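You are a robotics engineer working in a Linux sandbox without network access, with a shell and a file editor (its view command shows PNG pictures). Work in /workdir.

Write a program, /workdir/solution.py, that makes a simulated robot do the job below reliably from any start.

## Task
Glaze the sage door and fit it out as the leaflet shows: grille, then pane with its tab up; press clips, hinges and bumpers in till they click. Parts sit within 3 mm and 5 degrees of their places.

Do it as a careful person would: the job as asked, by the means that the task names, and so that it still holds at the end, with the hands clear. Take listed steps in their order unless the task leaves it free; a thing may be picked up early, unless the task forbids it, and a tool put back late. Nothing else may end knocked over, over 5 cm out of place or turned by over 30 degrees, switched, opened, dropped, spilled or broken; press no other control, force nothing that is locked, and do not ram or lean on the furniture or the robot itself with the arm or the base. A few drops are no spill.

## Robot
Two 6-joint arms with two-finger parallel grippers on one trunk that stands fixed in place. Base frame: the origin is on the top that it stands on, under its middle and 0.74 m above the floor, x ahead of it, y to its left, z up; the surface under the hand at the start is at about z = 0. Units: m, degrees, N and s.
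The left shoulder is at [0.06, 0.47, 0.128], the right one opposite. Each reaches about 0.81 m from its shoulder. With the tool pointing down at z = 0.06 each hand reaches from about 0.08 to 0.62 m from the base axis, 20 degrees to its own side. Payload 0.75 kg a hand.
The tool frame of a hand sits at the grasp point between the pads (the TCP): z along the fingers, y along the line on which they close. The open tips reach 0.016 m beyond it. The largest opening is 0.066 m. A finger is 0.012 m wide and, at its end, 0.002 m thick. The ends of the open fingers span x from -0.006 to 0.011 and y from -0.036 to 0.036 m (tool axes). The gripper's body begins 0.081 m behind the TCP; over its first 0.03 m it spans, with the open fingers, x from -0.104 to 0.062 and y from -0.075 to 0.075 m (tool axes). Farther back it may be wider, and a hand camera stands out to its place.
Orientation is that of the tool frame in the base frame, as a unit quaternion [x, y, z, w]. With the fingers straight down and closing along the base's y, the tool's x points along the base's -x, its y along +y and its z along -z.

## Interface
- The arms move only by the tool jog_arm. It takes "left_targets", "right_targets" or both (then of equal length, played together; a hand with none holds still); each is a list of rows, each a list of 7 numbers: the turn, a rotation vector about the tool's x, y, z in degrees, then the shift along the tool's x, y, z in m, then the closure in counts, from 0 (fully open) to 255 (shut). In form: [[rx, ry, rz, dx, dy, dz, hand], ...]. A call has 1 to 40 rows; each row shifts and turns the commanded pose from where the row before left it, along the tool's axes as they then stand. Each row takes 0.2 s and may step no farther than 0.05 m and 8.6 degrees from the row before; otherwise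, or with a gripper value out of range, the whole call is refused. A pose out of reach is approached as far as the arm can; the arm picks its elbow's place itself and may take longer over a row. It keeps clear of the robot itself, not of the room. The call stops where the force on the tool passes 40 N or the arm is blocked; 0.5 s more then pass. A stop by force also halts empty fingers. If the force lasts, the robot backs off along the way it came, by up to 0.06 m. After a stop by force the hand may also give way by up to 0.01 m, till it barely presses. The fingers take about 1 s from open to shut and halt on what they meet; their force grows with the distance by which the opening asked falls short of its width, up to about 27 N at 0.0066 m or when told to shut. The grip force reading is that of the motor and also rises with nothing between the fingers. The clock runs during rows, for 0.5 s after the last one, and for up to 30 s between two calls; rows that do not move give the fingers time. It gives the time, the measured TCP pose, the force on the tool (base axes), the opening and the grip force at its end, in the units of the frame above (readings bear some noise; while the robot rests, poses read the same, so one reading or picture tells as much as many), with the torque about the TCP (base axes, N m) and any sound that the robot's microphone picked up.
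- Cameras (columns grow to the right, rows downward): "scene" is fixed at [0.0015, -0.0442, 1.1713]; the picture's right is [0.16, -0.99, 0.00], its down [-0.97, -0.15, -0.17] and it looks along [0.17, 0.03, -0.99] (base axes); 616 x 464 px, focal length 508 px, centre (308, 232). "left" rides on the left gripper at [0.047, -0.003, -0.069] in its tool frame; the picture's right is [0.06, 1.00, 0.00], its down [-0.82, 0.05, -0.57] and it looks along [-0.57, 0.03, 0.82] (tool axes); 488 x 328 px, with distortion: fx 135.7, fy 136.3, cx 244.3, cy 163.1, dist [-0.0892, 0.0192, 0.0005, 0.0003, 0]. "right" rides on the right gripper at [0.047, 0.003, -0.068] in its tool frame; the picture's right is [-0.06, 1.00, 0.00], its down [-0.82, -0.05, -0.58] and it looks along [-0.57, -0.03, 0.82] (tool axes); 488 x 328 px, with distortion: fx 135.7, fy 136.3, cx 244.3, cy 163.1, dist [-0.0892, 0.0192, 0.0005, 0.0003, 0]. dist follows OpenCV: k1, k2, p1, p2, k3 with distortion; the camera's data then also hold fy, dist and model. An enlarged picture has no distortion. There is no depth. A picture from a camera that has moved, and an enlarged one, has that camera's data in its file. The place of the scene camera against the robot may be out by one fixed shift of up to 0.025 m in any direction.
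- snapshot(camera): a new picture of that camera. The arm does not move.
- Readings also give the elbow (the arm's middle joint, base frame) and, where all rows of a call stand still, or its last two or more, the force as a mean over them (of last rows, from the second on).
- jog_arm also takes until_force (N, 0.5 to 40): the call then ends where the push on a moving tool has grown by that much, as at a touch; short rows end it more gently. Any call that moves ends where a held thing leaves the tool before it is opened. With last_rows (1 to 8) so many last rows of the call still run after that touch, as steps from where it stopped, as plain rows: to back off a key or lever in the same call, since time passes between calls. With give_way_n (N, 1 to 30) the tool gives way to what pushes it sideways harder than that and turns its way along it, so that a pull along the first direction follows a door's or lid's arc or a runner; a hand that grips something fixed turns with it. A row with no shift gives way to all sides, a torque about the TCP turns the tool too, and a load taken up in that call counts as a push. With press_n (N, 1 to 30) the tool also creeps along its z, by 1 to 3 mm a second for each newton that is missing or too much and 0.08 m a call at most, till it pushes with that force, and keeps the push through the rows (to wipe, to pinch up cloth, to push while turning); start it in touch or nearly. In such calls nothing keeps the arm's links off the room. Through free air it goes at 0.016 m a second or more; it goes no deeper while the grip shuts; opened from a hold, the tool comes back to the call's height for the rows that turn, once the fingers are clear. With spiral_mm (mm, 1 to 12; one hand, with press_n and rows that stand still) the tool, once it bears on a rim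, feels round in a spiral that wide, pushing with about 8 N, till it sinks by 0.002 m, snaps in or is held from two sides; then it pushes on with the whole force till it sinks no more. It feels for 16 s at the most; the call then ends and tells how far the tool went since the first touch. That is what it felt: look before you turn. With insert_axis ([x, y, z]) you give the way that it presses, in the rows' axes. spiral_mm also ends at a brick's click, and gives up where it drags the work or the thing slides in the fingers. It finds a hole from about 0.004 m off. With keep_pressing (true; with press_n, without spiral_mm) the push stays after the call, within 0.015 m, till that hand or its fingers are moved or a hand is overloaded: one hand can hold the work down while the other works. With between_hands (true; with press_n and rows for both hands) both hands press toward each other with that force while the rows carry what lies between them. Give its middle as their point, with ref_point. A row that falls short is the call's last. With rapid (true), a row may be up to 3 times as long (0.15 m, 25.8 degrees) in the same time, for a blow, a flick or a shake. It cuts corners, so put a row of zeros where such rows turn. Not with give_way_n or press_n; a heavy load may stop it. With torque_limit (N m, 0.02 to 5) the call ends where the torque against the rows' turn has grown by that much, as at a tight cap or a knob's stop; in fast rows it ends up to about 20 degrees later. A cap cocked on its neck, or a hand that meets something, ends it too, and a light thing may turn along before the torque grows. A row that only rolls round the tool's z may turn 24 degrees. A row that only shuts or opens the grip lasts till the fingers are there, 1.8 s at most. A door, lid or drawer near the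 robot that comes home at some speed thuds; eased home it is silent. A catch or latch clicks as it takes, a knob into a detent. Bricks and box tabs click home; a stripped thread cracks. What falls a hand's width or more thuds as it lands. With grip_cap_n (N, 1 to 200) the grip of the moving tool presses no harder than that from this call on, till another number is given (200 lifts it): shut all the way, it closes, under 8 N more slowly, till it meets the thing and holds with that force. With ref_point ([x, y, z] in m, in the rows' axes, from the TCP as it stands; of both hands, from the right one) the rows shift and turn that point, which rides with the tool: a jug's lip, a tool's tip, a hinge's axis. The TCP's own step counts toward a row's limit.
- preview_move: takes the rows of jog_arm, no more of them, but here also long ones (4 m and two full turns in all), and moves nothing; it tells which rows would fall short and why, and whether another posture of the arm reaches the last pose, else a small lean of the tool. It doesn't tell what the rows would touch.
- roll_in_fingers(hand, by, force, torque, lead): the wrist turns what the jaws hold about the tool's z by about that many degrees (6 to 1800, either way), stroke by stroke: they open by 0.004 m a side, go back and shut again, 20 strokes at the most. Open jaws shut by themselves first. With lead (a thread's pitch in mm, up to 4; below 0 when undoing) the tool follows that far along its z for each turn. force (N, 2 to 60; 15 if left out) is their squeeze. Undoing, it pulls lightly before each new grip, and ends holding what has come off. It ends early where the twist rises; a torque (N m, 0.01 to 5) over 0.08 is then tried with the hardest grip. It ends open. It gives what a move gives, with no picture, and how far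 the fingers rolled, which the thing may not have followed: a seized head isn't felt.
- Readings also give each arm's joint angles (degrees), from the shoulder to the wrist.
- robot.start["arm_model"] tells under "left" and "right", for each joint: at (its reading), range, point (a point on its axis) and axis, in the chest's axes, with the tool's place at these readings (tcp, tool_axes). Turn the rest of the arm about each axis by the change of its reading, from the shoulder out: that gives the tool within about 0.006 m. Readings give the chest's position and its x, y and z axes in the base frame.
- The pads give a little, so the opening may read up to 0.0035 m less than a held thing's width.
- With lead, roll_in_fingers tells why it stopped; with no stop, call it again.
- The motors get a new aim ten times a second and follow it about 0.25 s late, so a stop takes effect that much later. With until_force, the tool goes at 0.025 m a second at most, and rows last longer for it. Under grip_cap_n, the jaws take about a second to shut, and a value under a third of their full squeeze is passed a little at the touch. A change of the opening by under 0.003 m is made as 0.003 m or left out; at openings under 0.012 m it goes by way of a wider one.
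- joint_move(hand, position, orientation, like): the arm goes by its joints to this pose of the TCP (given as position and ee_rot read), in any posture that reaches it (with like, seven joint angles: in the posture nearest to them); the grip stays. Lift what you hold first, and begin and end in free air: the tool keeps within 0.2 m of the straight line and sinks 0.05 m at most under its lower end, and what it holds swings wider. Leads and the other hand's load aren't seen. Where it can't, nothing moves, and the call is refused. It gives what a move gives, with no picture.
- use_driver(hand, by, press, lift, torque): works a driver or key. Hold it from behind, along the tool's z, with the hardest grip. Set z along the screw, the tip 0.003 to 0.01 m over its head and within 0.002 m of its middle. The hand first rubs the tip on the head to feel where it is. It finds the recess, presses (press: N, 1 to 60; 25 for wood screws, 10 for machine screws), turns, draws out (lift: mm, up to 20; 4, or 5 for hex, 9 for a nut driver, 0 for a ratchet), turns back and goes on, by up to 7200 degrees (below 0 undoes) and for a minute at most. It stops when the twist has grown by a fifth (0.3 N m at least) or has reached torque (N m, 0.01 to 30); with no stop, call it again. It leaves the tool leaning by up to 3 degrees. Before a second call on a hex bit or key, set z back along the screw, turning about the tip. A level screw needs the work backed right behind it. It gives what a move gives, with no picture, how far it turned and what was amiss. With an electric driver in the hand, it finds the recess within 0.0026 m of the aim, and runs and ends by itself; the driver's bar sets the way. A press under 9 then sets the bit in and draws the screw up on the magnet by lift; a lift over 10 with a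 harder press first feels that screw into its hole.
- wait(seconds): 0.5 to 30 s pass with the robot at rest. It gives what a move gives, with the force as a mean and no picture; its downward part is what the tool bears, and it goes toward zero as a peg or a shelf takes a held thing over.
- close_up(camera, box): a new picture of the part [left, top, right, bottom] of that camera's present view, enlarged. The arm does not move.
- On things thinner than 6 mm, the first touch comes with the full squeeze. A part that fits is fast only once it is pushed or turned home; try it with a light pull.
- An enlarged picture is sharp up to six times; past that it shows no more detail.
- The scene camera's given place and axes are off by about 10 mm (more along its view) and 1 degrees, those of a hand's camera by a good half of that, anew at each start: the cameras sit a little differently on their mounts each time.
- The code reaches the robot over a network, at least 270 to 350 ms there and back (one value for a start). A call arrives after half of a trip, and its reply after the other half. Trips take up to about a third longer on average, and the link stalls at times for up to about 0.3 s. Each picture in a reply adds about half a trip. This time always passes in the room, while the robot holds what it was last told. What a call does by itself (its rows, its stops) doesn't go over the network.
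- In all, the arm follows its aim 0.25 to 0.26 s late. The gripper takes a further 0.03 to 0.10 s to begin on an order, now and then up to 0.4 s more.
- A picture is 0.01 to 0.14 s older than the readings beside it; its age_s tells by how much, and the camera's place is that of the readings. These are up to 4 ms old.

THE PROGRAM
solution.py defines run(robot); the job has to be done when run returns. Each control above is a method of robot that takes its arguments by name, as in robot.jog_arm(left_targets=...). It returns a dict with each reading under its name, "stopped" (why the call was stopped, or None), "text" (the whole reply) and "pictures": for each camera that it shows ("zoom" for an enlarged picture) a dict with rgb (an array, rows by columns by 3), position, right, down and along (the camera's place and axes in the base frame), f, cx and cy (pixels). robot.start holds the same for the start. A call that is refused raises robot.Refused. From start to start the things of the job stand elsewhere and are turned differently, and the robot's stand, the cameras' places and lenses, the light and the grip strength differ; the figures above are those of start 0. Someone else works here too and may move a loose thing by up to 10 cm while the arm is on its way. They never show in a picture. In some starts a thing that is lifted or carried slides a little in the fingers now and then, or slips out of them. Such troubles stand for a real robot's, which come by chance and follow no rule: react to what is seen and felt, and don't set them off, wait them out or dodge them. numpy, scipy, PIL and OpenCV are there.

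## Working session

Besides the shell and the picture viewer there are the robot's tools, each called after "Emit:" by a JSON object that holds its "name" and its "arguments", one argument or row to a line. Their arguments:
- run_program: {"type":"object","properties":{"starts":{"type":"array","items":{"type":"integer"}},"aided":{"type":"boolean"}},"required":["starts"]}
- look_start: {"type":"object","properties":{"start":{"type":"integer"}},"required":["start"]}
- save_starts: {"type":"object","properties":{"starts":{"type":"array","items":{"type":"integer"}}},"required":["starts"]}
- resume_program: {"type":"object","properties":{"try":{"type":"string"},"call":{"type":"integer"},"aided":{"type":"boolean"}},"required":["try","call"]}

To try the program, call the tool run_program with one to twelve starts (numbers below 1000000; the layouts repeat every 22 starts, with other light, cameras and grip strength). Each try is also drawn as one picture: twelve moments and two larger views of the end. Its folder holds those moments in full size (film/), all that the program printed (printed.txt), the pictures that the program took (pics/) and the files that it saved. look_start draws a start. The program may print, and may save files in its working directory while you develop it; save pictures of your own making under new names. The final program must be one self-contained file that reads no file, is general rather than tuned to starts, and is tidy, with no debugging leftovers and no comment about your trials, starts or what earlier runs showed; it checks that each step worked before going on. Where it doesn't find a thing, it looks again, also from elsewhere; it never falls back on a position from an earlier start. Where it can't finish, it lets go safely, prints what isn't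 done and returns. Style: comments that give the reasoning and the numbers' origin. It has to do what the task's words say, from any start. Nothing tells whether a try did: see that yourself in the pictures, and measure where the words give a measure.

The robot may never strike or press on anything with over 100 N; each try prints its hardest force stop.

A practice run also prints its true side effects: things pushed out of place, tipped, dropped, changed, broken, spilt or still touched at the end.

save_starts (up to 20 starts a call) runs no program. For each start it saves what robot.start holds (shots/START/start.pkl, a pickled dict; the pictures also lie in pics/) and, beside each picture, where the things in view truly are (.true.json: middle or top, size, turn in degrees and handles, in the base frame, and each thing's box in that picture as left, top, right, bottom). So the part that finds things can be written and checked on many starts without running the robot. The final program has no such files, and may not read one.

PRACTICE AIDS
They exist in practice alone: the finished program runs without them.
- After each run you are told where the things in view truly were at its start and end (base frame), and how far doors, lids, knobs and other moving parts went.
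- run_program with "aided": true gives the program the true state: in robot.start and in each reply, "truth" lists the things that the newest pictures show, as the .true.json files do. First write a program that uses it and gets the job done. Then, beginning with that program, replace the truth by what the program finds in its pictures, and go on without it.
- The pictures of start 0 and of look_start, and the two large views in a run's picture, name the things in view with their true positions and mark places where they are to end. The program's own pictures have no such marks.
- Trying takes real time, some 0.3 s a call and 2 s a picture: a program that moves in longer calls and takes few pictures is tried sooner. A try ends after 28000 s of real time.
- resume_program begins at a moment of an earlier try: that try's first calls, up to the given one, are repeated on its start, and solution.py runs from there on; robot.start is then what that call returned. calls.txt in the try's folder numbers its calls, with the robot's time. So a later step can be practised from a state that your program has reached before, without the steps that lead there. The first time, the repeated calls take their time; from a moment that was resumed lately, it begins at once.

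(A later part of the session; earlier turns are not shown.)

```bash
cd /workdir; cat src/d_room.py src/e_arm.py
```

```text
# ---------------------------------------------------------------- keeping clear

TIP = np.array([0.0035, 0.0, 0.0158])   # the middle of the fingertips in the tool frame
# The hand's shape, measured in pictures of one hand by the other's camera.
# Cuts through a finger: z, then the range of x, then the range of y from the gripping face.
FINGER_CUTS = np.array([(0.0158, -0.0015, 0.0085, 0.0, 0.002), (-0.0242, -0.0156, 0.0163, 0.004, 0.020),
                        (-0.0550, -0.0270, 0.0300, 0.006, 0.029), (-0.0810, -0.0200, 0.0220, 0.008, 0.030)])
# Lines across the body: x, z and half their length along y. Rail, camera, and the block opposite.
BODY = np.array([(x, y, z) for x, z, half in
                 ((-36, -81, 75), (30, -81, 75), (-36, -105, 75), (30, -105, 75), (54, -72, 8), (62, -86, 8),
                  (-60, -100, 23), (-90, -87, 23), (-103, -93, 23), (-111, -118, 23), (-72, -138, 23))
                 for y in np.linspace(-half, half, 2 + half // 12)]) / 1000


@functools.lru_cache
def finger_shape(width):
    """Points on the outside of both fingers, in the tool frame, closest together near the tips."""
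    behind = TIP[2] - np.r_[0:30:2.5, 30:60:5, 60, 75, 90] / 1000
    cuts = np.array([np.interp(-behind, -FINGER_CUTS[:, 0], column) for column in FINGER_CUTS.T]).T
    return np.array([(x, side * (width / 2 + y), z) for z, x0, x1, *ys in cuts
                     for x in (x0, (x0 + x1) / 2, x1) for y in ys for side in (-1, 1)])


class Room:
    """What stands about, as boxes under names: a pose and three half sizes each."""

    def __init__(self):
        self.boxes = {}
        self.put("table", np.eye(4), [((-2, 2), (-2, 2), (-1, 0))])
        self.put("pole", np.eye(4), [((-0.07, 0.03), (-0.035, 0.035), (0, 1)), ((-0.05, 0.05), (-0.05, 0.05), (0, 0.03))])
        # Each arm stands on a plate with cut corners and a narrower block: half sizes and heights.
        steps = [(0.104, 0.052, 0.025), (0.052, 0.104, 0.025), (0.08, 0.08, 0.025),
                 (0.085, 0.045, 0.09), (0.045, 0.085, 0.09), (0.066, 0.066, 0.09)]
        self.put("arms' feet", shift(0.06, 0, 0), [((-0.2, a), (y - b, y + b), (0, top))
                                                   for a, b, top in steps for y in (-0.47, 0.47)])

    def put(self, name, T, boxes):
        """Each box is three ranges along the axes of pose T."""
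        self.boxes[name] = [(inv(T @ shift(np.mean(ranges, 1))), np.ptp(ranges, axis=1) / 2) for ranges in boxes]

    def gap(self, points, skip=(), only=None):
        """The least distance from the points to any box; below 0 inside one."""
        points = np.atleast_2d(points)
        middle = (points.min(0) + points.max(0)) / 2
        names = self.boxes if only is None else only
        boxes = [box for name in names if name not in skip for box in self.boxes.get(name, [])]
        if not boxes:
            return np.inf
        into, half = (np.array(column) for column in zip(*boxes))
        near = np.linalg.norm(np.maximum(abs(into[:, :3, :3] @ middle + into[:, :3, 3]) - half, 0), axis=1)
        near = near < near.min() + norm(np.ptp(points, axis=0)) + 1e-6
        out = abs(points @ into[near, :3, :3].transpose(0, 2, 1) + into[near, None, :3, 3]) - half[near, None]
        return float((np.sqrt((np.maximum(out, 0) ** 2).sum(2)) + np.minimum(out.max(2), 0)).min())


# ---------------------------------------------------------------- the arms

JOINTS = [0, 1, 3, 4, 5, 6]             # the third of the seven reported joints is a dummy
FRICTION = np.radians([0.12, 0.54, 0.45, 0.17, 0.20, 0.17])     # how far each joint trails its command
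STIFFNESS = np.array([50, 300, 260, 12, 42, 12])                 # N m a radian, from pushes on the door
# The robot keeps clear of its own body: preview_move refuses a waist outside these angles
# (above 0 is toward the other arm) and an elbow folded further than this.
WAIST, ELBOW = np.radians([-64, 76.5]), np.radians(149)
OPEN = 0.066
OVER_LOOSE = 0.06                       # nothing that lies about is higher than the pane's tab, 51 mm
# The cameras' stated mounts, averaged over many pictures.
MOUNTS = {"left": pose(rot(np.radians([-28.10, -26.49, 83.61])), (0.04703, -0.00283, -0.06853)),
          "right": pose(rot(np.radians([-26.88, -28.57, 90.19])), (0.04703, 0.00283, -0.06853))}
# One finger's outline as its camera sees it, with y counted from the gripping face.
FINGER = np.array([(0.0163, 0.0197, -0.0242), (0.0085, 0.0015, 0.0158), (0.0085, 0, 0.0158),
                   (-0.0015, 0, 0.0158), (-0.0156, 0.0040, -0.0242)])
# What makes an arm's readings wrong, with standard deviations: six joint zeros, four joints'
# sag per N m, the shift and the lean of its foot, and the shift and the turn of its camera.
ERRORS = np.r_[np.radians([1, 1, 1, 2.5, 2.5, 2.5]), np.radians([0.1, 0.15, 0.4, 0.4]),
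               0.006, 0.006, 0.002, np.radians([0.4, 0.4]), spread(7, 0.6)]


def hand_pose(tip, yaw, tilt=0.0):
    """The tool with its fingertips at tip. At yaw 0 the camera is on the robot's side of the
    fingers; a tilt above 0 lowers the camera and points the fingers away from it."""
    return shift(tip) @ turn(Z, yaw) @ pose(DOWN) @ turn(Y, -tilt) @ shift(-TIP)


def finger_outline(width, side):
    return (FINGER + [0, width / 2, 0]) * [1, side, 1]


class Arm:
    """One arm: its kinematics, the model of its errors, its moves and its camera.

    "Read" poses are those that the robot reports and obeys; all others are true poses."""

    def __init__(self, robot, side, room):
        self.robot, self.side, self.room = robot, side, room
        model, chest = robot.start["arm_model"][side], np.array(robot.start["chest position"])
        self.zero = np.radians(model["at"])[JOINTS]
        self.limits = np.radians(model["range"])[JOINTS]
        self.limits[0], self.limits[2, 1] = WAIST, ELBOW
        self.axes = np.array([unit(model["axis"][k]) for k in JOINTS])
        self.points = np.array(model["point"])[JOINTS] + chest
        self.home = pose(rot(rotvec(np.array(model["tool_axes"]).T)), model["tcp"] + chest)
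        self.shoulder = self.points[1]
        self.errors = np.zeros(len(ERRORS))
        self.offsets = []               # pictures and readings disagree by a fixed millimetre or so
        self.closure = 0
        self.heard = ""
        self.load = np.zeros((0, 3))    # points on what the hand holds, in the tool frame
        self.note(robot.start)
        self.command = self.read        # the pose that the motors have been told, as far as known
        self.doubt = 1.0                # its variance, as a share of one move's scatter

    # Kinematics.

    def chain(self, q):
        """The tool's pose, and each joint's axis and place, at joint angles q."""
        R, p, axes, points = np.eye(3), np.zeros(3), [], []
        for axis, point, angle in zip(self.axes, self.points, q - self.zero):
            axes.append(R @ axis)
            points.append(R @ point + p)
            R = R @ rot(axis * angle)
            p = points[-1] - R @ point
        return pose(R, p) @ self.home, np.array(axes), np.array(points)

    def joints_for(self, T):
        """Joint angles for a read pose, elbow up and wrist bent down; None if it is too far."""
        a, G = self.axes, T @ inv(self.home)
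        upper, fore = self.points[2] - self.shoulder, self.points[4] - self.points[2]
        wrist = apply(G, self.points[4]) - self.shoulder
        cosine = (wrist @ wrist - upper @ upper - fore @ fore) / (2 * norm(upper) * norm(fore))
        if cosine > 0.999:
            return None
        waist = angle_about(a[0], upper + fore, wrist)
        bend = angle_about(a[2], upper, fore)
        elbow = np.sign(bend) * np.arccos(max(cosine, -1)) - bend
        lift = angle_about(a[1], upper + rot(a[2] * elbow) @ fore, rot(-a[0] * waist) @ wrist)
        rest = (rot(a[0] * waist) @ rot(a[1] * lift) @ rot(a[2] * elbow)).T @ G[:3, :3]
        bend = angle_about(a[4], a[3], a[5])
        pitch = np.sign(bend) * np.arccos(np.clip(a[3] @ rest @ a[5], -1, 1)) - bend
        roll = angle_about(a[3], rot(a[4] * pitch) @ a[5], rest @ a[5])
        spin = angle_about(a[5], a[4], (rot(a[3] * roll) @ rot(a[4] * pitch)).T @ rest @ a[4])
        return wrapped(self.zero + [waist, lift, elbow, roll, pitch, spin])

    def margin(self, q):
        """Degrees left to the nearest joint limit, or to a nearly stretched elbow or straight wrist."""
        if q is None:
            return -99.0
        left = np.degrees(np.minimum(q - self.limits[:, 0], self.limits[:, 1] - q))
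        return float(min(left.min(), np.degrees(q[2]) - 14, np.degrees(q[4]) - 12))

    # From readings to the truth and back.

    def deviation(self, q):
        """The motion from the read to the true tool at q, and what each error adds to it, as
        a shift of the origin and a turn."""
        tool, axes, points = self.chain(q)
        # Rough masses (kg) of upper arm, forearm and hand, for the torque that bends each joint.
        loads = [(1, (points[1] + points[2]) / 2, 0.8), (3, (points[2] + points[4]) / 2, 0.75),
                 (4, (points[4] + tool[:3, 3]) / 2, 0.75)]
        torque = np.array([sum(-9.8 * mass * axes[k] @ cross(centre - points[k], Z)
                               for last, centre, mass in loads if last >= k) for k in range(1, 5)])
        e = self.errors
        foot = shift(self.shoulder + e[10:13]) @ pose(rot([e[13], e[14], 0])) @ shift(-self.shoulder)
        bent, axes, points = self.chain(q + e[:6] + np.r_[0, e[6:10] * torque, 0])
        joints = np.c_[np.cross(points, axes), axes].T
        leans = np.array([np.r_[cross(self.shoulder, axis), axis] for axis in (X, Y)]).T
        return foot @ bent @ inv(tool), np.c_[joints, joints[:, 1:5] * torque, np.eye(6)[:, :3], leans]

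    def mount(self):
        stated = MOUNTS[self.side]
        return pose(rot(self.errors[18:]) @ stated[:3, :3], stated[:3, 3] + self.errors[15:18])

    @property
    def pose(self):
        return self.deviation(self.q)[0] @ self.read

    def aim(self, T):
        """The joint readings at which the tool is truly at T; None if it is too far."""
        q = self.joints_for(T)
        for _ in range(2):
            if q is not None:
                q = self.joints_for(inv(self.deviation(q)[0]) @ T)
        return q

    # Moves.

    def note(self, reply):
        def reading(name):
            return np.array(reply[f"{self.side}_{name}"], float)
        self.read = pose(quaternion_matrix(reading("ee_rot")), reading("position"))
        self.q = np.radians(reading("joint angles"))[JOINTS]
        self.width = float(reading("width"))
        self.force = reading("mean force" if f"{self.side}_mean force" in reply else "ft_force")

    def here(self):
        """The joint angles worked out from the read pose, which is finer than their own readings."""
        q = self.joints_for(self.read)
        return self.q if q is None or abs(q - self.q).max() > 0.05 else q

    def jog(self, poses, **options):
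        """Commands these read poses, one a row. Returns why it stopped, or None."""
        rows = []
        for a, b in zip([self.command] + poses, poses):
            x = step_between(a, b)
            rows.append([*np.degrees(x[3:]).round(5).tolist(), *x[:3].round(7).tolist(), self.closure])
        for first in range(0, len(rows), 40):
            reply = self.robot.jog_arm(**{f"{self.side}_targets": rows[first:first + 40]}, **options)
            self.note(reply)
            self.heard += reply.get("heard", "")
            if reply["stopped"]:        # a stop puts the command back on the tool
                self.command, self.doubt = self.read, 9.0
                return reply["stopped"]
        self.command = poses[-1]
        return None

    def follow(self, path, touching=False, **options):
        """Goes through the joint angles in path.

        Each joint is led by its friction while it moves, and then relaxed so that it doesn't
        creep on. Unless the tool may be touching something, what it misses by corrects the
        estimate of the command."""
        steps = np.diff([self.here()] + path, axis=0)
        led = [self.chain(q + FRICTION * np.clip(step / (0.1 * FRICTION), -1, 1))[0] for q, step in zip(path, steps)]
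        goal = self.chain(path[-1])[0]
        stopped = self.jog(led + [led[-1], goal], **options)
        if not stopped and not touching:
            self.doubt += max(0, norm(step_between(goal, self.read) / spread(2.5, 1)) ** 2 - 4)
            gain = self.doubt / (self.doubt + 1)
            self.command, self.doubt = blend(goal, self.read, gain), gain + 0.08
        return stopped

    def line_to(self, T, step=0.02, degrees=5.0, start=None):
        """Joint angles along the straight way to T."""
        first, start = (self.here(), self.pose) if start is None else (self.aim(start), start)
        x = step_between(start, T)
        count = int(max(norm(x[:3]) / step, np.degrees(norm(x[3:])) / degrees)) + 1
        path = [self.aim(blend(start, T, (k + 1) / count)) for k in range(count)]
        if min(map(self.margin, path)) < -2 or abs(np.diff([first] + path, axis=0)).max() > 1:
            raise OutOfReach(f"the {self.side} arm can't reach along that line")
        return path

    def move(self, T, step=0.02, degrees=5.0, **options):
        return self.follow(self.line_to(T, step, degrees), **options)

    def swing_path(self, start, goal, step=0.03):
        """Joint angles along the straight way in joint space, starting and ending gently."""
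        share = np.linspace(0, 1, 25)
        tools = [self.chain(start + (goal - start) * s)[0] for s in share]
        steps = [step_between(a, b) for a, b in zip(tools, tools[1:])]
        rows = np.r_[0, np.cumsum([max(norm(x[:3]) / step, np.degrees(norm(x[3:])) / 7) + 1e-6 for x in steps])]
        speeds = np.ones(int(rows[-1]) + 2)
        speeds[[0, -1]] = 0.5
        marks = np.cumsum(speeds) / speeds.sum() * rows[-1]
        return [start + (goal - start) * s for s in np.interp(marks, rows, share)]

    def shape(self):
        return np.vstack([finger_shape(self.width)[::5], BODY, self.load])

    def clear_at(self, q):
        """Whether hand and load pass over everything loose, and with the forearm well by all else."""
        tool, _, points = self.chain(q)
        hand = apply(self.deviation(q)[0] @ tool, self.shape())
        forearm = np.vstack([np.linspace(points[2], points[4], 6), points[5]])
        return hand[:, 2].min() > OVER_LOOSE and self.room.gap(hand) > 0.015 and self.room.gap(forearm) > 0.045

    def raised(self, T, height):
        """T lifted till hand and load are this high, and drawn in where the arm is too short for that."""
        rise = height - apply(T, self.shape())[:, 2].min()
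        if rise <= 0:
            return T
        inward = unit((self.shoulder - T[:3, 3]) * [1, 1, 0])
        for back in np.arange(0, 0.2, 0.01):
            above = shift(rise * Z + back * inward) @ T
            if self.margin(self.aim(above)) > -1:
                return above
        raise OutOfReach(f"the {self.side} arm can't rise there")

    def backed(self, T, distance):
        """T drawn back along the fingers, by less where the arm is too short or too folded for that."""
        for share in (1, 0.8, 0.6, 0.4):
            back = T @ shift(0, 0, -distance * share)
            if self.margin(self.aim(back)) > 0:
                break
        return back

    def travel(self, T, step=0.03):
        """Goes to T through free air: up, round by the joints and down, no higher than need be."""
        start = self.pose
        hub = self.aim(hand_pose(self.shoulder * [1, 1, 0] + unit([1, -self.shoulder[1], 0]) * 0.3 + 0.2 * Z, 0))
        for height, via in ((0.075, []), (0.11, []), (0.15, []), (0.2, []), (0.15, [hub])):
            up, over = self.raised(start, height), self.raised(T, height)
            rise = [] if up is start else self.line_to(up, 0.02)
            corners = [rise[-1] if rise else self.here(), *via, self.aim(over)]
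            swing = [q for a, b in zip(corners, corners[1:]) for q in self.swing_path(a, b, step)]
            if all(self.clear_at(q) for q in swing[:-1]):
                break
        else:
            raise OutOfReach(f"no free way for the {self.side} arm")
        self.doubt += 0.3               # how far the arm sags depends on its posture
        if self.follow(rise + swing + ([] if over is T else self.line_to(T, 0.015, start=over))):
            raise Trouble(f"the {self.side} arm met something on its way")

    def lower(self, T, step=0.002):
        """Goes down to T, where it may meet something; returns how far above T it ends.

        Friction can leave the tool some millimetres high, so the command goes on by up to 3 mm
        at a time, till the tool is there or no longer follows."""
        more, last = 0.0, np.inf
        for _ in range(5):
            stopped = self.move(up(-more) @ T, step, touching=True)
            high = apply(self.pose, TIP)[2] - apply(T, TIP)[2]
            say('    lower', self.robot.n, more * 1e3, high * 1e3, self.force)   #dev
            if stopped or high < 0.001 or high > last - 0.0008:
                break
            more, last = more + np.clip(high, 0.002, 0.003), high
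        return high

    def grip(self, width, now=True, **options):
        """Sets the opening, at once or with the next move."""
        self.closure = int(np.clip(round(255 * (1 - width / OPEN)), 0, 255))
        if now:
            self.jog([self.command], **options)

    def push(self, forces, heard):
        """Pushes straight down with the fingertips, with one force after another till this sound
        is heard, and lets off again.

        A command straight below the tips would push sideways too, as the arm is far softer that
        way. So each joint is wound up by just the torque that it has to give."""
        q = self.here()
        tool, axes, points = self.chain(q)
        per_newton = -np.cross(axes, apply(tool, TIP) - points)[:, 2] / STIFFNESS
        wound, short = 0.0, -4.0

        def wind(to):
            return [self.chain(q + newtons * per_newton)[0] for newtons in np.linspace(wound, to, 6)[1:]]
        for force in forces:
            ramp = wind(force + short)
            if self.jog(ramp + [ramp[-1]] * 3):
                return heard in self.heard
            wound = force + short
            short = float(np.clip(wound - self.force[2], -8, 6))
            say('  push', force, self.robot.n, self.force, apply(self.pose, TIP) * 1e3, self.heard)   #dev
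            if heard in self.heard:
                break
        self.jog(wind(0))
        return heard in self.heard

    def feel_round(self):
        """Lets the robot feel for an opening in a spiral, and takes its push off afterwards: a
        stop on force puts the command back on the tool."""
        self.jog([self.command] * 3, press_n=8, spiral_mm=4, insert_axis=(-self.pose[2, :3]).tolist())
        self.jog([up(-0.002 * k) @ self.command for k in (1, 2, 3, 4)], until_force=1.5)

    # The camera.

    def look(self, at=None, half=0.05, box=(94, 0, 394, 200)):
        """A picture that spans half to either side of the point at, or else this box of pixels."""
        if at is not None:
            q = apply(inv(self.pose @ self.mount()), at)
            flat = q[:2] / max(q[2], 0.01)
            r2 = min(flat @ flat, 3.0)
            # The lens as stated: 135.7 px, barrel distortion, 488 x 328 px; 6 times is the sharp limit.
            centre = flat * (1 - 0.0892 * r2 + 0.0192 * r2 * r2) * 135.7 + (244.3, 163.1)
            size = np.clip(135.7 * half / max(q[2], 0.01), 27.5, 150) * np.array([488 / 328, 1])
            centre = np.clip(centre, size, (488, 328) - size)
            box = [*(centre - size), *(centre + size)]
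        picture = self.robot.close_up(camera=self.side, box=[round(b) for b in box])["pictures"]["zoom"]
        axes = np.array([picture["right"], picture["down"], picture["along"]]).T
        read = pose(rot(rotvec(axes)), picture["position"]) @ inv(MOUNTS[self.side])
        self.offsets.append(read[:3, 3] - self.read[:3, 3])
        self.read = shift(-np.median(self.offsets, axis=0)) @ read
        view = View(picture, self.pose @ self.mount())
        view.arm, view.q, view.read, view.width = self, self.q, self.read, self.width
        self.hide_fingers(view)
        return view

    def hide_fingers(self, view):
        """Masks each finger from its tip to the picture's corner."""
        view.hidden[:] = 0
        tool = view.camera @ inv(self.mount())
        for side in (-1, 1):
            uv = view.pixels(finger_outline(view.width, side), tool)
            ends = [uv[k] + 9 * (uv[k] - uv[near]) for k, near in ((4, 3), (0, 1))]
            corner = np.vstack([uv, ends[0], ends[0] + ends[1] - uv[2], ends[1]]).round().astype(np.int32)
            cv2.fillPoly(view.hidden, [corner], 1)
            cv2.polylines(view.hidden, [corner], True, 1, 7)
```

```bash
cd /workdir; cat src/f_calibration.py src/g_cell.py src/h_parts.py
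```

```text
# ---------------------------------------------------------------- calibration

def darkness(view):
    return -60 * np.log(view.rgb.max(2) + 15)


def fit_fingers(view):
    """The tool's pose in a view, from the outline of the two black fingertips."""
    edges = []
    for side in (-1, 1):
        corners = finger_outline(view.width, side)[::side]
        edges += [line(a, b, 0.0008 if norm(a - b) < 0.02 else 0.002) for a, b in zip(corners, corners[1:])]
    edges = np.vstack(edges)
    edges = edges[edges[:, 2] > -0.004]
    tool = view.camera @ inv(view.arm.mount())
    view.hidden[:] = 0
    # The mount may be 15 mm off, so first try a grid of shifts for the best contrast across the outline.
    along = view.pixels(edges[:, :3] + 1e-4 * edges[:, 3:], tool) - view.pixels(edges[:, :3], tool)
    inward = 7 * along[:, ::-1] * [1, -1] / np.linalg.norm(along, axis=1, keepdims=True)
    shifts = np.mgrid[-8:9, -8:9, -8:9].reshape(3, -1).T * 0.002
    uv = view.pixels(edges[:, :3] + shifts[:, None], tool)
    dark = darkness(view)
    contrast = np.clip(view.sample(dark, uv + inward) - view.sample(dark, uv - inward), -40, 40) * view.shows(uv)
    start = tool @ shift(shifts[contrast.sum(1).argmax()])
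    return fit_edges([view], lambda eye: edges, start, spread(10, 1), (10, 6, 4, 2, 1.5), darkness, 3, tool)


class Calibration:
    """Finds both arms' errors and the door's place by least squares over all sightings of the
    door and of the fingers. Near the door that leaves about 0.3 mm and 0.1 degrees."""

    def __init__(self, arms, door):
        self.arms, self.door = arms, door
        self.sightings = []
        self.covariance = None

    def add(self, view, fit, fingers=False):
        # The model is not exact, which limits how much one sighting may count.
        floor = spread(0.05, 0.1) if fingers else spread(0.3, 0.08)
        covariance = np.linalg.inv(fit.information + np.diag(1 / spread(100, 30) ** 2)) * 4 + np.diag(floor ** 2)
        self.sightings.append((view.arm, view.q, view.read, inv(view.camera) @ fit.T,
                               np.linalg.inv(covariance), fingers))
        for _ in range(3):
            self.improve()

    def improve(self):
        size = len(ERRORS)
        errors = np.concatenate([arm.errors for arm in self.arms])
        information = np.diag(np.r_[np.tile(1 / ERRORS ** 2, 2), 1, 1, 1])
        pull = np.r_[-errors / np.tile(ERRORS, 2) ** 2, 0, 0, 0]
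        for arm, q, read, seen, weight, fingers in self.sightings:
            deviation, effects = arm.deviation(q)
            tool = deviation @ read
            camera = tool @ arm.mount()
            thing = camera @ seen
            mount = np.zeros((6, 6))
            mount[:3, :3] = mount[3:, 3:] = tool[:3, :3]
            mount[:3, 3:] = np.cross(camera[:3, 3], tool[:3, :3].T).T
            effects = np.c_[effects * (not fingers), mount]
            effects[:3] += np.cross(effects[3:].T, thing[:3, 3]).T
            J = np.zeros((6, 2 * size + 3))
            first = self.arms.index(arm) * size
            J[:, first:first + size] = effects
            if not fingers:
                J[:, -3:] = -np.eye(6)[:, [0, 1, 5]]
            J = np.kron(np.eye(2), thing[:3, :3].T) @ J
            miss = step_between(thing, tool if fingers else self.door)
            weight = weight / (1 + miss @ weight @ miss / 25)       # a wrong sighting counts little
            information += J.T @ weight @ J
            pull += J.T @ weight @ miss
        change = np.linalg.solve(information, pull)
        for k, arm in enumerate(self.arms):
            arm.errors = arm.errors + change[k * size:(k + 1) * size]
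        self.door = shift(change[-3], change[-2], 0) @ self.door @ pose(rot(Z * change[-1]))


# ---------------------------------------------------------------- setting up

# Looks at the door that show up each joint's error: the spot looked at (x, and y toward the
# arm's own side), the fingertips' distance from it, yaw toward the other arm, and tilt.
DOOR_LOOKS = [(0.00, 0.06, 0.15, 20, 0), (-0.02, 0.08, 0.12, 50, 0), (0.02, 0.10, 0.10, 95, 0),
              (-0.06, 0.11, 0.09, -20, 0), (-0.04, 0.08, 0.09, -75, 0), (-0.03, 0.00, 0.09, 65, 30),
              (0.04, 0.11, 0.09, 40, -20), (-0.07, 0.12, 0.08, 5, 35), (0.06, 0.10, 0.08, 150, 0)]


def viewpoint(at, distance, yaw, tilt=0.0):
    """The tool pose that shows a spot just clear of the fingertips."""
    return hand_pose(at, yaw, tilt) @ shift(-0.02, 0, -distance)


class Cell:
    """The two arms, calibrated against the door, and the room round them."""

    def __init__(self, robot):
        self.room = Room()
        self.arms = self.left, self.right = [Arm(robot, side, self.room) for side in ("left", "right")]
        self.calibration = Calibration(self.arms, np.eye(4))

    @property
    def door(self):
        return self.calibration.door

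    def park(self, arm):
        arm.travel(hand_pose((0.34, arm.shoulder[1], 0.22), 0))

    def parked(self, arm):
        return abs(arm.pose[1, 3] - arm.shoulder[1]) < 0.04 and arm.pose[2, 3] > 0.2

    def use(self, arm):
        """Clears the other arm out of this one's way."""
        for other in self.arms:
            if other is not arm and not self.parked(other):
                self.park(other)
        return arm

    def look_from(self, arm, at, distance, yaw=None, tilt=0.0):
        """Goes where the camera sees this spot, as near to this yaw and tilt as the arm safely can."""
        yaw = heading(at - arm.shoulder) if yaw is None else yaw
        changes = [(a, b) for a in range(-180, 180, 20) for b in range(-40, 41, 10)]
        for a, b in sorted(changes, key=lambda change: abs(change[0]) / 5 + abs(change[1])):
            T = viewpoint(at, distance, yaw + a, tilt + b)
            q = arm.aim(T)
            sight = at + np.outer(np.arange(0.014, 0.07, 0.004), unit((T @ arm.mount())[:3, 3] - at))
            if arm.margin(q) > 3 and arm.clear_at(q) and self.room.gap(sight, only=["door"]) > 0.003:
                return self.use(arm).travel(T)
        raise OutOfReach(f"the {arm.side} arm can't look there")

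    def measure_fingers(self, arm):
        for width, box in ((0.034, (199, 110, 289, 170)), (0.012, (203, 112, 285, 167)), (OPEN, (174, 100, 314, 194))):
            arm.grip(width)
            view = arm.look(box=box)
            fit = fit_fingers(view)
            if fit.share > 0.6:
                self.calibration.add(view, fit, fingers=True)
        if not any(sighting[0] is arm for sighting in self.calibration.sightings):
            raise Trouble(f"the {arm.side} camera doesn't show its fingers")

    def find_door(self):
        for arm, y, yaw in ((self.left, 0.08, -30), (self.right, -0.08, 30), (self.left, 0.2, -70), (self.right, -0.2, 70)):
            self.look_from(arm, np.array([0.3, y, DOOR_TOP]), 0.2, yaw)
            view = arm.look(box=(64, 0, 424, 242))
            T, score = search_frame(view, sage(view), door_pattern, shift(0.32, 0, DOOR_TOP), (0.12, 0.25), range(-24, 25, 4))
            if score > 0.35:
                self.calibration.door = T
                self.fence_door()
                # The leaflet stands at least 16 mm behind the jig, somewhere along it.
                return self.fence_leaflet(T @ shift(JIG_HALF[0] + 0.016, -0.04, -DOOR_TOP), 0.31)
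        raise Trouble("the door is not to be seen")

    def fence_door(self):
        (a, b), (c, d), low = DOOR_HALF, JIG_HALF, (-DOOR_TOP, -0.008)
        stops = [((-a - 0.018, -a), (-0.05, 0.05), low), ((a, a + 0.018), (-0.05, 0.05), low),
                 ((-0.05, 0.05), (-b - 0.018, -b), low), ((-0.05, 0.05), (b, b + 0.018), low)]
        self.room.put("jig", self.door, stops + [((-c, c), (-d, d), (-DOOR_TOP, JIG_TOP - DOOR_TOP))])
        self.room.put("door", self.door, FRAME)

    def fence_leaflet(self, foot, half):
        """Its face is 0.32 m high and leans back by 33 degrees."""
        self.room.put("leaflet", foot @ turn(Y, 33), [((0, 0.1), (-half, half), (0, 0.32))])

    def find_leaflet(self):
        """Frees the room on either side of the leaflet, where parts may lie."""
        guess = self.door @ shift(JIG_HALF[0] + 0.055, -0.035, -DOOR_TOP)
        self.look_from(self.right, guess[:3, 3] + 0.03 * X, 0.3, 0, 25)
        view = self.right.look(box=(54, 0, 434, 255))
        foot, score = search_frame(view, 100 * greyness(view), leaflet_pattern, guess, (0.048, 0.128), range(-10, 11, 2))
        say('leaflet', score, (foot[:3, 3] + 0.096 * foot[:3, 0]) * 1e3, heading(foot[:3, 0]) - 90); keep(view, 'leaflet', T=foot)   #dev
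        if score > 0.5:
            self.fence_leaflet(foot @ shift(-0.008, 0, 0), 0.225)

    def sight_door(self, view, rough=False):
        """Improves the calibration by this view, if it shows the door well."""
        fit = fit_door(view, self.door, rough)
        good = fit.share > (0.8 if rough else 0.6) and fit.count > 60
        if good:
            self.calibration.add(view, fit)
            self.fence_door()
        return good

    def calibrate(self, arm):
        own = np.sign(arm.shoulder[1])
        seen = 0
        for x, y, distance, yaw, tilt in DOOR_LOOKS * 2:
            self.look_from(arm, apply(self.door, (x, y * own, 0)), distance, -yaw * own, tilt)
            seen += self.sight_door(arm.look(), rough=True)
            if seen == len(DOOR_LOOKS):
                return
        if seen < 6:
            raise Trouble(f"the {arm.side} camera doesn't make out the door")

    def set_up(self):
        for arm in self.arms:
            self.park(arm)
            self.measure_fingers(arm)
        self.find_door()
        for arm in self.arms:
            self.calibrate(arm)
        self.find_leaflet()


# ---------------------------------------------------------------- the parts and how to hold them

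HEAD = np.array([0, 0, 0.0045])         # the middle of a clip's or a bumper's head


class Grip:
    """A way to hold a part: the tool's pose in the part's frame, the width that the fingers close
    on, and the play that they leave on either side when open. A makeshift grip has no set width."""

    def __init__(self, T, width, play, cost=0.0):
        self.pose, self.width, self.opening, self.cost = T, width, width + 2 * play, cost
        self.makeshift = width == 0


def reaching(point, lean, past, yaw=0):
    """Fingers that close along y and lean about it, with their tips this far past a point."""
    return hand_pose(point, yaw, lean) @ shift(0, 0, past)


def round_grips(head, stem):
    """Grips on a head 9 mm high, in every lean, with the fingertips (10 mm wide) kept off
    its far face; and, for a head that is hemmed in, on the stem."""
    grips = []
    for lean in range(-175, 181, 5):
        along, across = np.cos(np.radians(lean)), abs(np.sin(np.radians(lean)))
        back = max(0, 0.0025 * abs(along) + 0.005 * across - 0.0037)
        grips.append(Grip(reaching(HEAD + np.sign(along) * back * Z, lean, 0.0025), head, 0.006))
        if abs(lean) >= 90 and lean % 15 == 0:
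            fingers = apply(reaching((0, 0, 0), lean, 0.002), finger_shape(0))
            back = fingers[abs(fingers[:, 0]) < head / 2 + 0.001, 2].max() + 0.001
            grips.append(Grip(reaching((0, 0, -back), lean, 0.002), stem, 0.005, cost=4))
    return grips


class Kind:
    """A kind of part.

    shape: what is fitted in pictures; body: what takes up room. rests: the pitch and roll at
    which it comes to lie; relays: the pitches at which it may be put down on its way. symmetry:
    the turn about z after which it looks the same. tint: its colour test, and core the radius
    of a disc that this fills however it lies. level: the usual height of its middle. entry: how
    far it goes into its seat. good: the merit of a fit that proves it is there. handles: points
    for makeshift grips, each with the play round it."""

    def __init__(self, name, shape, grips, rests, relays, level, entry, good,
                 symmetry=360, tint=None, core=0.0, lean=7, body=None, handles=()):
        self.name, self.shape, self.body, self.grips = name, shape, body or shape, grips
        self.rests, self.relays, self.level, self.entry, self.good = rests, relays, level, entry, good
        self.symmetry, self.tint, self.core, self.lean, self.handles = symmetry, tint, core, lean, handles
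        self.round = all(solid[2] for solid in shape.solids)
        self.middle = (shape.points.min(0) + shape.points.max(0)) / 2
        self.radius = float(np.linalg.norm(shape.points - self.middle, axis=1).max())
        self.boxes = [np.c_[centre - half, centre + half] for centre, half, *_ in self.body.solids]

    def attitudes(self, pitch, roll=0):
        yaws = range(0, self.symmetry, 10) if not self.round else range(0, 360, 20) if pitch % 180 else [0]
        return [turn(Z, yaw) @ turn(Y, pitch) @ turn(X, roll) for yaw in yaws]

    def at_rest(self, T, like=None):
        """A round part's pitch shows poorly in pictures, so one near a rest is taken to be in it.
        Its spin is free: its y is made level, or near that of another pose."""
        if not self.round:
            return T
        pitch = degrees_between(T[:3, 2], Z)
        rest = min((rest[0] for rest in self.rests), key=lambda rest: abs(rest - pitch))
        pitch = rest if abs(rest - pitch) < 5.5 else pitch
        R = turn(Z, heading(T[:3, 2]) if pitch % 180 else 0) @ turn(Y, pitch)
        if like is not None:
            R = R @ pose(rot(Z * angle_about(R[:3, 2], R[:3, 1], like[:3, 1])))
        return shift(apply(T, HEAD)) @ R @ shift(-HEAD)

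    def lowest(self, T):
        return float(apply(T, self.body.points)[:, 2].min())


# The grille is held by its middle bar, the pane by its tab, a hinge by its arm right over the cup.
grille = Kind("grille", GRILLE, [Grip(reaching((0, 0, -0.004), lean, 0.004), 0.014, 0.010) for lean in range(-35, 36, 5)],
              rests=[(0, 0)], relays=[], level=0.025, entry=0.013, good=0.6, symmetry=180, lean=(2, 2, 5))
pane = Kind("pane", TAB, [Grip(reaching((0, 0, 0.013), lean, 0.005), 0.0016, 0.010) for lean in range(-35, 36, 5)],
            rests=[(0, 0)], relays=[], level=0.038, entry=0.005, good=0.6, symmetry=180, lean=(2, 2, 7),
            tint=blueness, core=0.017, body=PANE)
clip = Kind("clip", CLIP, round_grips(0.024, 0.0052), rests=[(0, 0), (41, 0), (93, 0), (155, 0), (180, 0)],
            relays=[0, 90], level=0.013, entry=0.0085, good=0.55, symmetry=15, tint=whiteness, core=0.008,
            handles=[((0, 0, 0.003), 0.018)])
bumper = Kind("bumper", BUMPER, round_grips(0.013, 0.0044), rests=[(92, 0), (180, 0), (0, 0)],
              relays=[90], level=0.013, entry=0.007, good=0.45, symmetry=15, tint=blackness, core=0.005,
              handles=[((0, 0, 0.002), 0.013)])
hinge = Kind("hinge", HINGE, [Grip(reaching((0.003, 0, 0.014), lean, 0.004, yaw), 0.0162, 0.008, yaw / 180)
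                              for lean in range(-50, 51, 5) for yaw in (0, 180)],
             rests=[(18, 0), (4, 0), (18, 18), (18, -18)], relays=[21], level=0.018, entry=0.0107, good=0.5,
             handles=[((x, 0, 0.014), 0.017) for x in (0.015, 0.033, 0.05)])
GLAZING, FITTINGS = [grille, pane], [clip, hinge, bumper]


class Part:
    """A part, where it was last seen."""

    def __init__(self, kind, T):
        self.kind, self.T = kind, T
        self.seat, self.clicked = None, False
        self.failed = []                # tool poses in which the fingers did not get it

    @property
    def middle(self):
        return apply(self.T, self.kind.middle)


class Seat:
    """A part's place in the door's frame."""

    def __init__(self, kind, x=0.0, y=0.0, z=0.0, yaw=0):
        self.kind, self.T = kind, shift(x, y, z) @ turn(Z, yaw)
        self.part = None


def seats():
    """In the leaflet's order. The hinges' arms point away from the window."""
    return ([Seat(grille, z=-0.005, yaw=90), Seat(pane, z=-0.001, yaw=90)]
            + [Seat(kind, *hole) for kind, holes in zip(FITTINGS, (CLIP_HOLES, CUP_HOLES, BUMPER_HOLES)) for hole in holes])
```

```bash
cd /workdir; cat src/i_stock.py src/j_plan.py
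```

```text
# ---------------------------------------------------------------- taking stock

# Spots to look at from high up. Each look takes in a square of 0.25 m; together, all the arms reach.
STATIONS = [np.array([x, y, 0.01]) for x in (0.10, 0.28, 0.46) for y in np.arange(-0.6, 0.7, 0.18)]


def fused(a, b):
    """The pose that best suits two fits from different postures, which agree to about 1 mm."""
    weights = [np.linalg.inv(4 * np.linalg.inv(fit.information + np.diag(1 / spread(20, 30) ** 2))
                             + np.diag(spread(0.7, 1) ** 2)) for fit in (a, b)]
    return stepped(a.T, np.linalg.solve(sum(weights), weights[1] @ step_between(a.T, b.T)))


class Stock(Cell):
    """The cell with what is known of the parts in it."""

    def __init__(self, robot):
        super().__init__(robot)
        self.seats, self.parts = seats(), []

    def record(self, part, T):
        part.T = T
        if part not in self.parts:
            self.parts.append(part)
        self.room.put(part, T, part.kind.boxes)

    def forget(self, part):
        if part in self.parts:
            self.parts.remove(part)
            del self.room.boxes[part]

    def missing(self, kind):
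        return sum(seat.kind is kind for seat in self.seats) - sum(part.kind is kind for part in self.parts)

    def over_door(self, spot, half=DOOR_HALF):
        return bool((abs(apply(inv(self.door), spot)[:2]) < half).all())

    def arm_for(self, spot):
        """The nearer arm, with some preference for one that is out already."""
        return min(self.arms, key=lambda arm: norm(spot - arm.shoulder) - 0.06 * (not self.parked(arm)))

    def view_of(self, arm, kind, T, half=None):
        """A close picture of a part at about pose T, with the door masked where it may hide it."""
        middle = apply(T, kind.middle)
        view = arm.look(middle, half or max(0.025, 1.1 * kind.radius))
        if kind in FITTINGS and middle[2] < DOOR_TOP - DOOR_THICK:
            hide_frame(view, self.door)
        return view

    def hide_parts(self, view, but):
        for part in self.parts:
            if part is not but and part.kind is not grille and self.over_door(part.middle):
                if apply(inv(view.camera) @ part.T, part.kind.shape.points)[:, 2].min() > 0.005:
                    view.hidden |= part.kind.shape.mask(view, part.T, 2)

    def examine(self, part):
        """Looks closely from two sides, and records the part if it is there, or else forgets it."""
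        kind, T = part.kind, part.T
        arm = self.arm_for(part.middle)
        views, fits = [], []
        for distance, swing, tilt in ((0.09, 0, 0), (0.06, 80, 15)):
            at = apply(T, kind.middle)
            self.look_from(arm, at, distance + 0.4 * kind.radius, heading(at - arm.shoulder) + swing, tilt)
            views.append(self.view_of(arm, kind, T, max(0.035, 1.2 * kind.radius)))
            fits.append(identify(views[-1], kind, at, 0.015 if len(views) == 1 else 0.008))
            say('  examine', kind.name, arm.robot.n, fits[-1].merit, P6(fits[-1].T)); keep(views[-1], kind.name + '_ex', T=fits[-1].T)   #dev
            if fits[-1].merit < 0.6 * kind.good and len(views) == 1:
                return self.forget(part)
            T = fits[-1].T
        # Each look's answer is put to the other look.
        pairs = [(fit, improve([view], kind, fit.T, 3, 5, 2)) for fit, view in zip(fits, views[::-1])]
        a, b = max(pairs, key=lambda pair: pair[0].merit + pair[1].merit)
        T = fused(a, b)
        say('  examined', kind.name, [(round(p.merit, 2), round(q.merit, 2)) for p, q in pairs], P6(T))   #dev
        if (a.merit + b.merit) / 2 < kind.good or not self.plausible(kind, apply(T, kind.middle), part):
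            return self.forget(part)
        self.record(part, T)
        return True

    def plausible(self, kind, spot, but=None):
        """Whether a part that isn't yet known could be at this spot."""
        rivals = [part for part in self.parts if part is not but and (part.kind in FITTINGS) == (kind in FITTINGS)]
        return (self.room.gap(spot, only=["pole", "arms' feet", "leaflet"]) > 0.002
                and self.room.gap(spot, only=rivals) > 0.003)

    def scan(self, at, kinds, swing=0, tilt=-5, distance=0.27):
        """Fits to all that looks like these kinds round a spot, on the table or on the door."""
        arm = self.arm_for(at)
        try:
            self.look_from(arm, at, distance, heading(at - arm.shoulder) + swing, tilt)
        except OutOfReach:
            return []
        views, found = [arm.look(at, 0.125 + 0.03 * (kinds[0] in GLAZING))], []
        keep(views[0], 'scan', at=at)   #dev
        for kind in kinds:
            for raised in (False, True)[:1 + self.over_door(at, np.add(DOOR_HALF, 0.12))]:
                def wanted(spot):
                    return self.plausible(kind, spot) and (self.over_door(spot) if raised else self.room.gap(spot, only=["door"]) > 0.002)
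                centre = np.r_[at[:2], kind.level + raised * (0.03 if kind in GLAZING else 0.044)]
                found += [(kind, fit) for fit in sightings(views[0], kind, centre, 0.14, wanted)]
        say('scan', arm.robot.n, at, [(k.name, round(f.merit, 2), *(f.T[:3, 3] * 1e3).round().astype(int).tolist()) for k, f in found if f.merit > .3])   #dev
        return found

    def follow_up(self, leads, least):
        """Examines the leads that have this share of a good merit, hinges first as they have
        bits that look like the smaller parts. Returns the others."""
        for kind, fit in sorted(leads, key=lambda lead: -lead[1].merit - 0.2 * (lead[0] is hinge)):
            if fit.merit >= least * kind.good and self.missing(kind) and self.plausible(kind, apply(fit.T, kind.middle)):
                self.examine(Part(kind, fit.T))
        return [(kind, fit) for kind, fit in leads if fit.merit < least * kind.good]

    def find(self, kinds, near):
        """Searches outward from a spot till all parts of these kinds are known."""
        stations = sorted([near] + [at for at in STATIONS if self.room.gap(at, only=["arms' feet"]) > -0.03],
                          key=lambda at: norm(at - near))
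        walls = [(apply(self.door, (x, y, -0.03)), heading((x, y, 0))) for x in (-0.05, 0.05) for y in (-0.08, 0.08)]
        for reach, swing in ((0.48, 0), (0.48, 110), (2, -70), (2, 180)):
            leads = []
            looks = [(at, swing) for at in stations if norm(at - near) < reach]
            looks += [(at, yaw - heading(at - self.arm_for(at).shoulder), 15, 0.12) for at, yaw in walls if not self.seats[0].part]
            for at, *how in looks:
                wanted = [kind for kind in kinds if self.missing(kind)]
                if not wanted:
                    return
                leads += self.follow_up(self.scan(at, wanted, *how), 1.0)
            self.follow_up(leads, 0.65)
        for kind in kinds:
            if self.missing(kind):
                raise Trouble(f"a {kind.name} is nowhere to be seen")


# ---------------------------------------------------------------- planning
# A part that lies the wrong way up, or out of reach of the arm that serves its seat, is put down
# on the door on its way and taken afresh. Costs rise by about 1 for each thing that makes a hold
# somewhat less sure.

RELAY_COST = 4.0
OVER_CLUTTER = 0.036                    # the pegs and blocks of the fittings' board are 28 mm high
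STILE_SPOTS = [(-0.097, y, 0.0) for y in (-0.095, 0.075)]
PANE_SPOTS = [(x, y, -0.001) for x in (-0.035, 0.035) for y in (-0.076, 0.076)]


class Hold:
    """An arm with a grip on a part at pose T."""

    def __init__(self, cost, arm, grip, T):
        self.cost, self.arm, self.grip, self.T = cost, arm, grip, T


def stretch_cost(q):
    """With the elbow bent by less than 50 degrees, friction leaves the tool's height ever less sure."""
    return (max(0, 50 - np.degrees(q[2])) / 15) ** 2


def leg(here, there):
    """The cost of the best pair of holds with the same arm and grip, and that pair."""
    pairs = [(here[key].cost + there[key].cost, here[key], there[key]) for key in here if key in there]
    return min(pairs, key=lambda pair: pair[0], default=(np.inf, None, None))


class Planner:
    """Chooses how to take a part on its next leg."""

    def __init__(self, cell, part):
        self.cell, self.part, self.kind = cell, part, part.kind
        self.start = self.holds(part.T, self.kind.grips, part.failed)
        if min((hold.cost for hold in self.start.values()), default=np.inf) > 2.5:
            self.start.update(self.makeshift_holds())

    def room_cost(self, hand, grip, floor):
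        """What the nearness of other things adds to a hold's cost."""
        body, fingers = apply(hand, BODY), apply(hand, finger_shape(grip.opening))
        low = fingers[:, 2].min()
        if body[:, 2].min() < OVER_CLUTTER or (self.kind in FITTINGS and low < floor + 0.0002):
            return np.inf
        fingers[:, 2] = np.maximum(fingers[:, 2], low + 0.003)      # what it lies on is not in the way
        body, fingers = (1000 * self.cell.room.gap(points, [self.part]) for points in (body, fingers))
        return np.inf if body < 5 or fingers < 0.5 else max(0, 14 - body) / 5 + max(0, 3 - fingers)

    def reach_cost(self, arm, hand):
        """What the nearness of a joint's limit adds, there, on the approach and overhead."""
        q = arm.joints_for(hand)
        if arm.margin(q) < 0:
            return np.inf
        to_read = inv(arm.deviation(q)[0])
        margin = min(arm.margin(arm.joints_for(to_read @ T))
                     for T in (hand, hand @ shift(0, 0, -0.04), shift(0, 0, 0.03) @ hand))
        return np.inf if margin < 2 else max(0, 12 - margin) / 5 + stretch_cost(arm.joints_for(to_read @ hand))

    def holds(self, T, grips, failed=(), spin=True):
        """The best hold on the part at pose T for each arm and each of these grips."""
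        T = self.kind.at_rest(T)
        floor, found = self.kind.lowest(T), {}
        spun = np.array([T @ turn(Z, degrees) for degrees in range(0, 360, self.kind.symmetry if spin else 360)])
        for grip in grips:
            hands = spun @ grip.pose
            tilts = np.degrees(np.arccos(np.clip(-hands[:, 2, 2], -1, 1)))
            rolls = np.degrees(np.arcsin(np.clip(abs(hands[:, 2, 1]), 0, 1)))
            for k in np.flatnonzero((tilts < 72) & (rolls < 32)):
                cost = grip.cost + (tilts[k] / 40) ** 2 + (rolls[k] / 12) ** 2
                cost += sum(6 * likeness_of_holds(hands[k], other) for other in failed)
                room = None
                for arm in self.cell.arms:
                    best = found[arm, grip].cost if (arm, grip) in found else np.inf
                    total = cost + self.reach_cost(arm, hands[k]) if cost < best else np.inf
                    if total < best:
                        room = self.room_cost(hands[k], grip, floor) if room is None else room
                        if total + room < best:
                            found[arm, grip] = Hold(total + room, arm, grip, spun[k])
        return found

    def makeshift_holds(self):
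        """Each arm's best holds at any angle, for a part that is hemmed in or hardly in reach.
        How it then sits in the fingers is unsure, so these only take it to a better place."""
        T, grips = self.kind.at_rest(self.part.T), []
        for (point, play), yaw, tilt, side in itertools.product(self.kind.handles, range(0, 360, 15),
                                                                range(-60, 61, 10), (-1, 0, 1)):
            over = inv(T) @ shift(apply(T, point)) @ turn(Z, yaw)
            if self.kind.round:         # by its sides or by its ends, in the fingers' middle or near their edge
                hand = over @ reaching((0, 0, 0), tilt, 0.0035) @ shift(0.003 * side, 0, 0)
                skew = 45 - abs(degrees_between(abs(hand[:3, 1]), Z) - 45)
            else:                       # a hinge's arm, only by its sides, level or askew
                hand = over @ turn(X, 20 * side) @ reaching((0, 0, 0), tilt, 0.0035)
                skew = degrees_between(abs(hand[:3, 1]), Y)
            if self.kind.round or skew < 32:
                grips.append(Grip(hand, 0, play, 1.5 + abs(side) / 2 + (skew / 20) ** 2))
        holds = sorted(self.holds(T, grips, self.part.failed, spin=False).values(), key=lambda hold: hold.cost)
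        return {(arm, hold.grip): hold for arm in self.cell.arms for hold in [h for h in holds if h.arm is arm][:3]}

    def relays(self, spots):
        """Poses in which the part can lie at these spots of the door. On the narrow stile it lies
        crosswise, so that it can only roll along it."""
        poses = []
        for spot in spots:
            for pitch in self.kind.relays:
                for yaw in [0] if pitch == 0 else (0, 180) if spot in STILE_SPOTS else range(0, 360, 45):
                    T = turn(Z, yaw) @ turn(Y, pitch) @ shift(-self.kind.middle)
                    poses.append(self.cell.door @ shift(spot) @ shift(0, 0, -self.kind.lowest(T)) @ T)
        others = [part for part in self.cell.parts if part is not self.part and part.kind in FITTINGS]
        return [T for T in poses if self.cell.room.gap(apply(T, self.kind.body.points), only=others) > 0.012]

    def aside(self):
        """The holds that take the part onto the stile."""
        grips = {grip for _, grip in self.start}
        legs = [leg(self.start, self.holds(T, grips)) for T in self.relays(STILE_SPOTS)]
        return min(legs, key=lambda item: item[0], default=leg({}, {}))

    def toward(self, T):
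        """The first leg of the best way to the seat at T, and whether it ends there."""
        goal, makeshift = self.holds(T, self.kind.grips), [grip for _, grip in self.start if grip.makeshift]
        best = (*leg(self.start, goal), True)
        if self.start and best[0] > RELAY_COST + 1:
            poses = self.relays(PANE_SPOTS + STILE_SPOTS * self.kind.round)
            relays = [self.holds(R, self.kind.grips) for R in poses]
            direct = [leg(relay, goal)[0] for relay in relays]
            for R, relay, rest in zip(poses, relays, direct):
                rest = min(rest, *[leg(relay, other)[0] + RELAY_COST + more for other, more in zip(relays, direct)])
                cost, *pair = leg(self.start, {**relay, **self.holds(R, makeshift)})
                best = min(best, (cost + RELAY_COST + rest, *pair, False), key=lambda item: item[0])
        return best


def likeness_of_holds(A, B):
    """1 for two tool poses whose fingers come down in the same places, falling to 0."""
    return np.exp(-(np.degrees(np.arccos(min(1, abs(A[:3, 1] @ B[:3, 1])))) / 35) ** 2 - (degrees_between(A[:3, 2], B[:3, 2]) / 50) ** 2)
```

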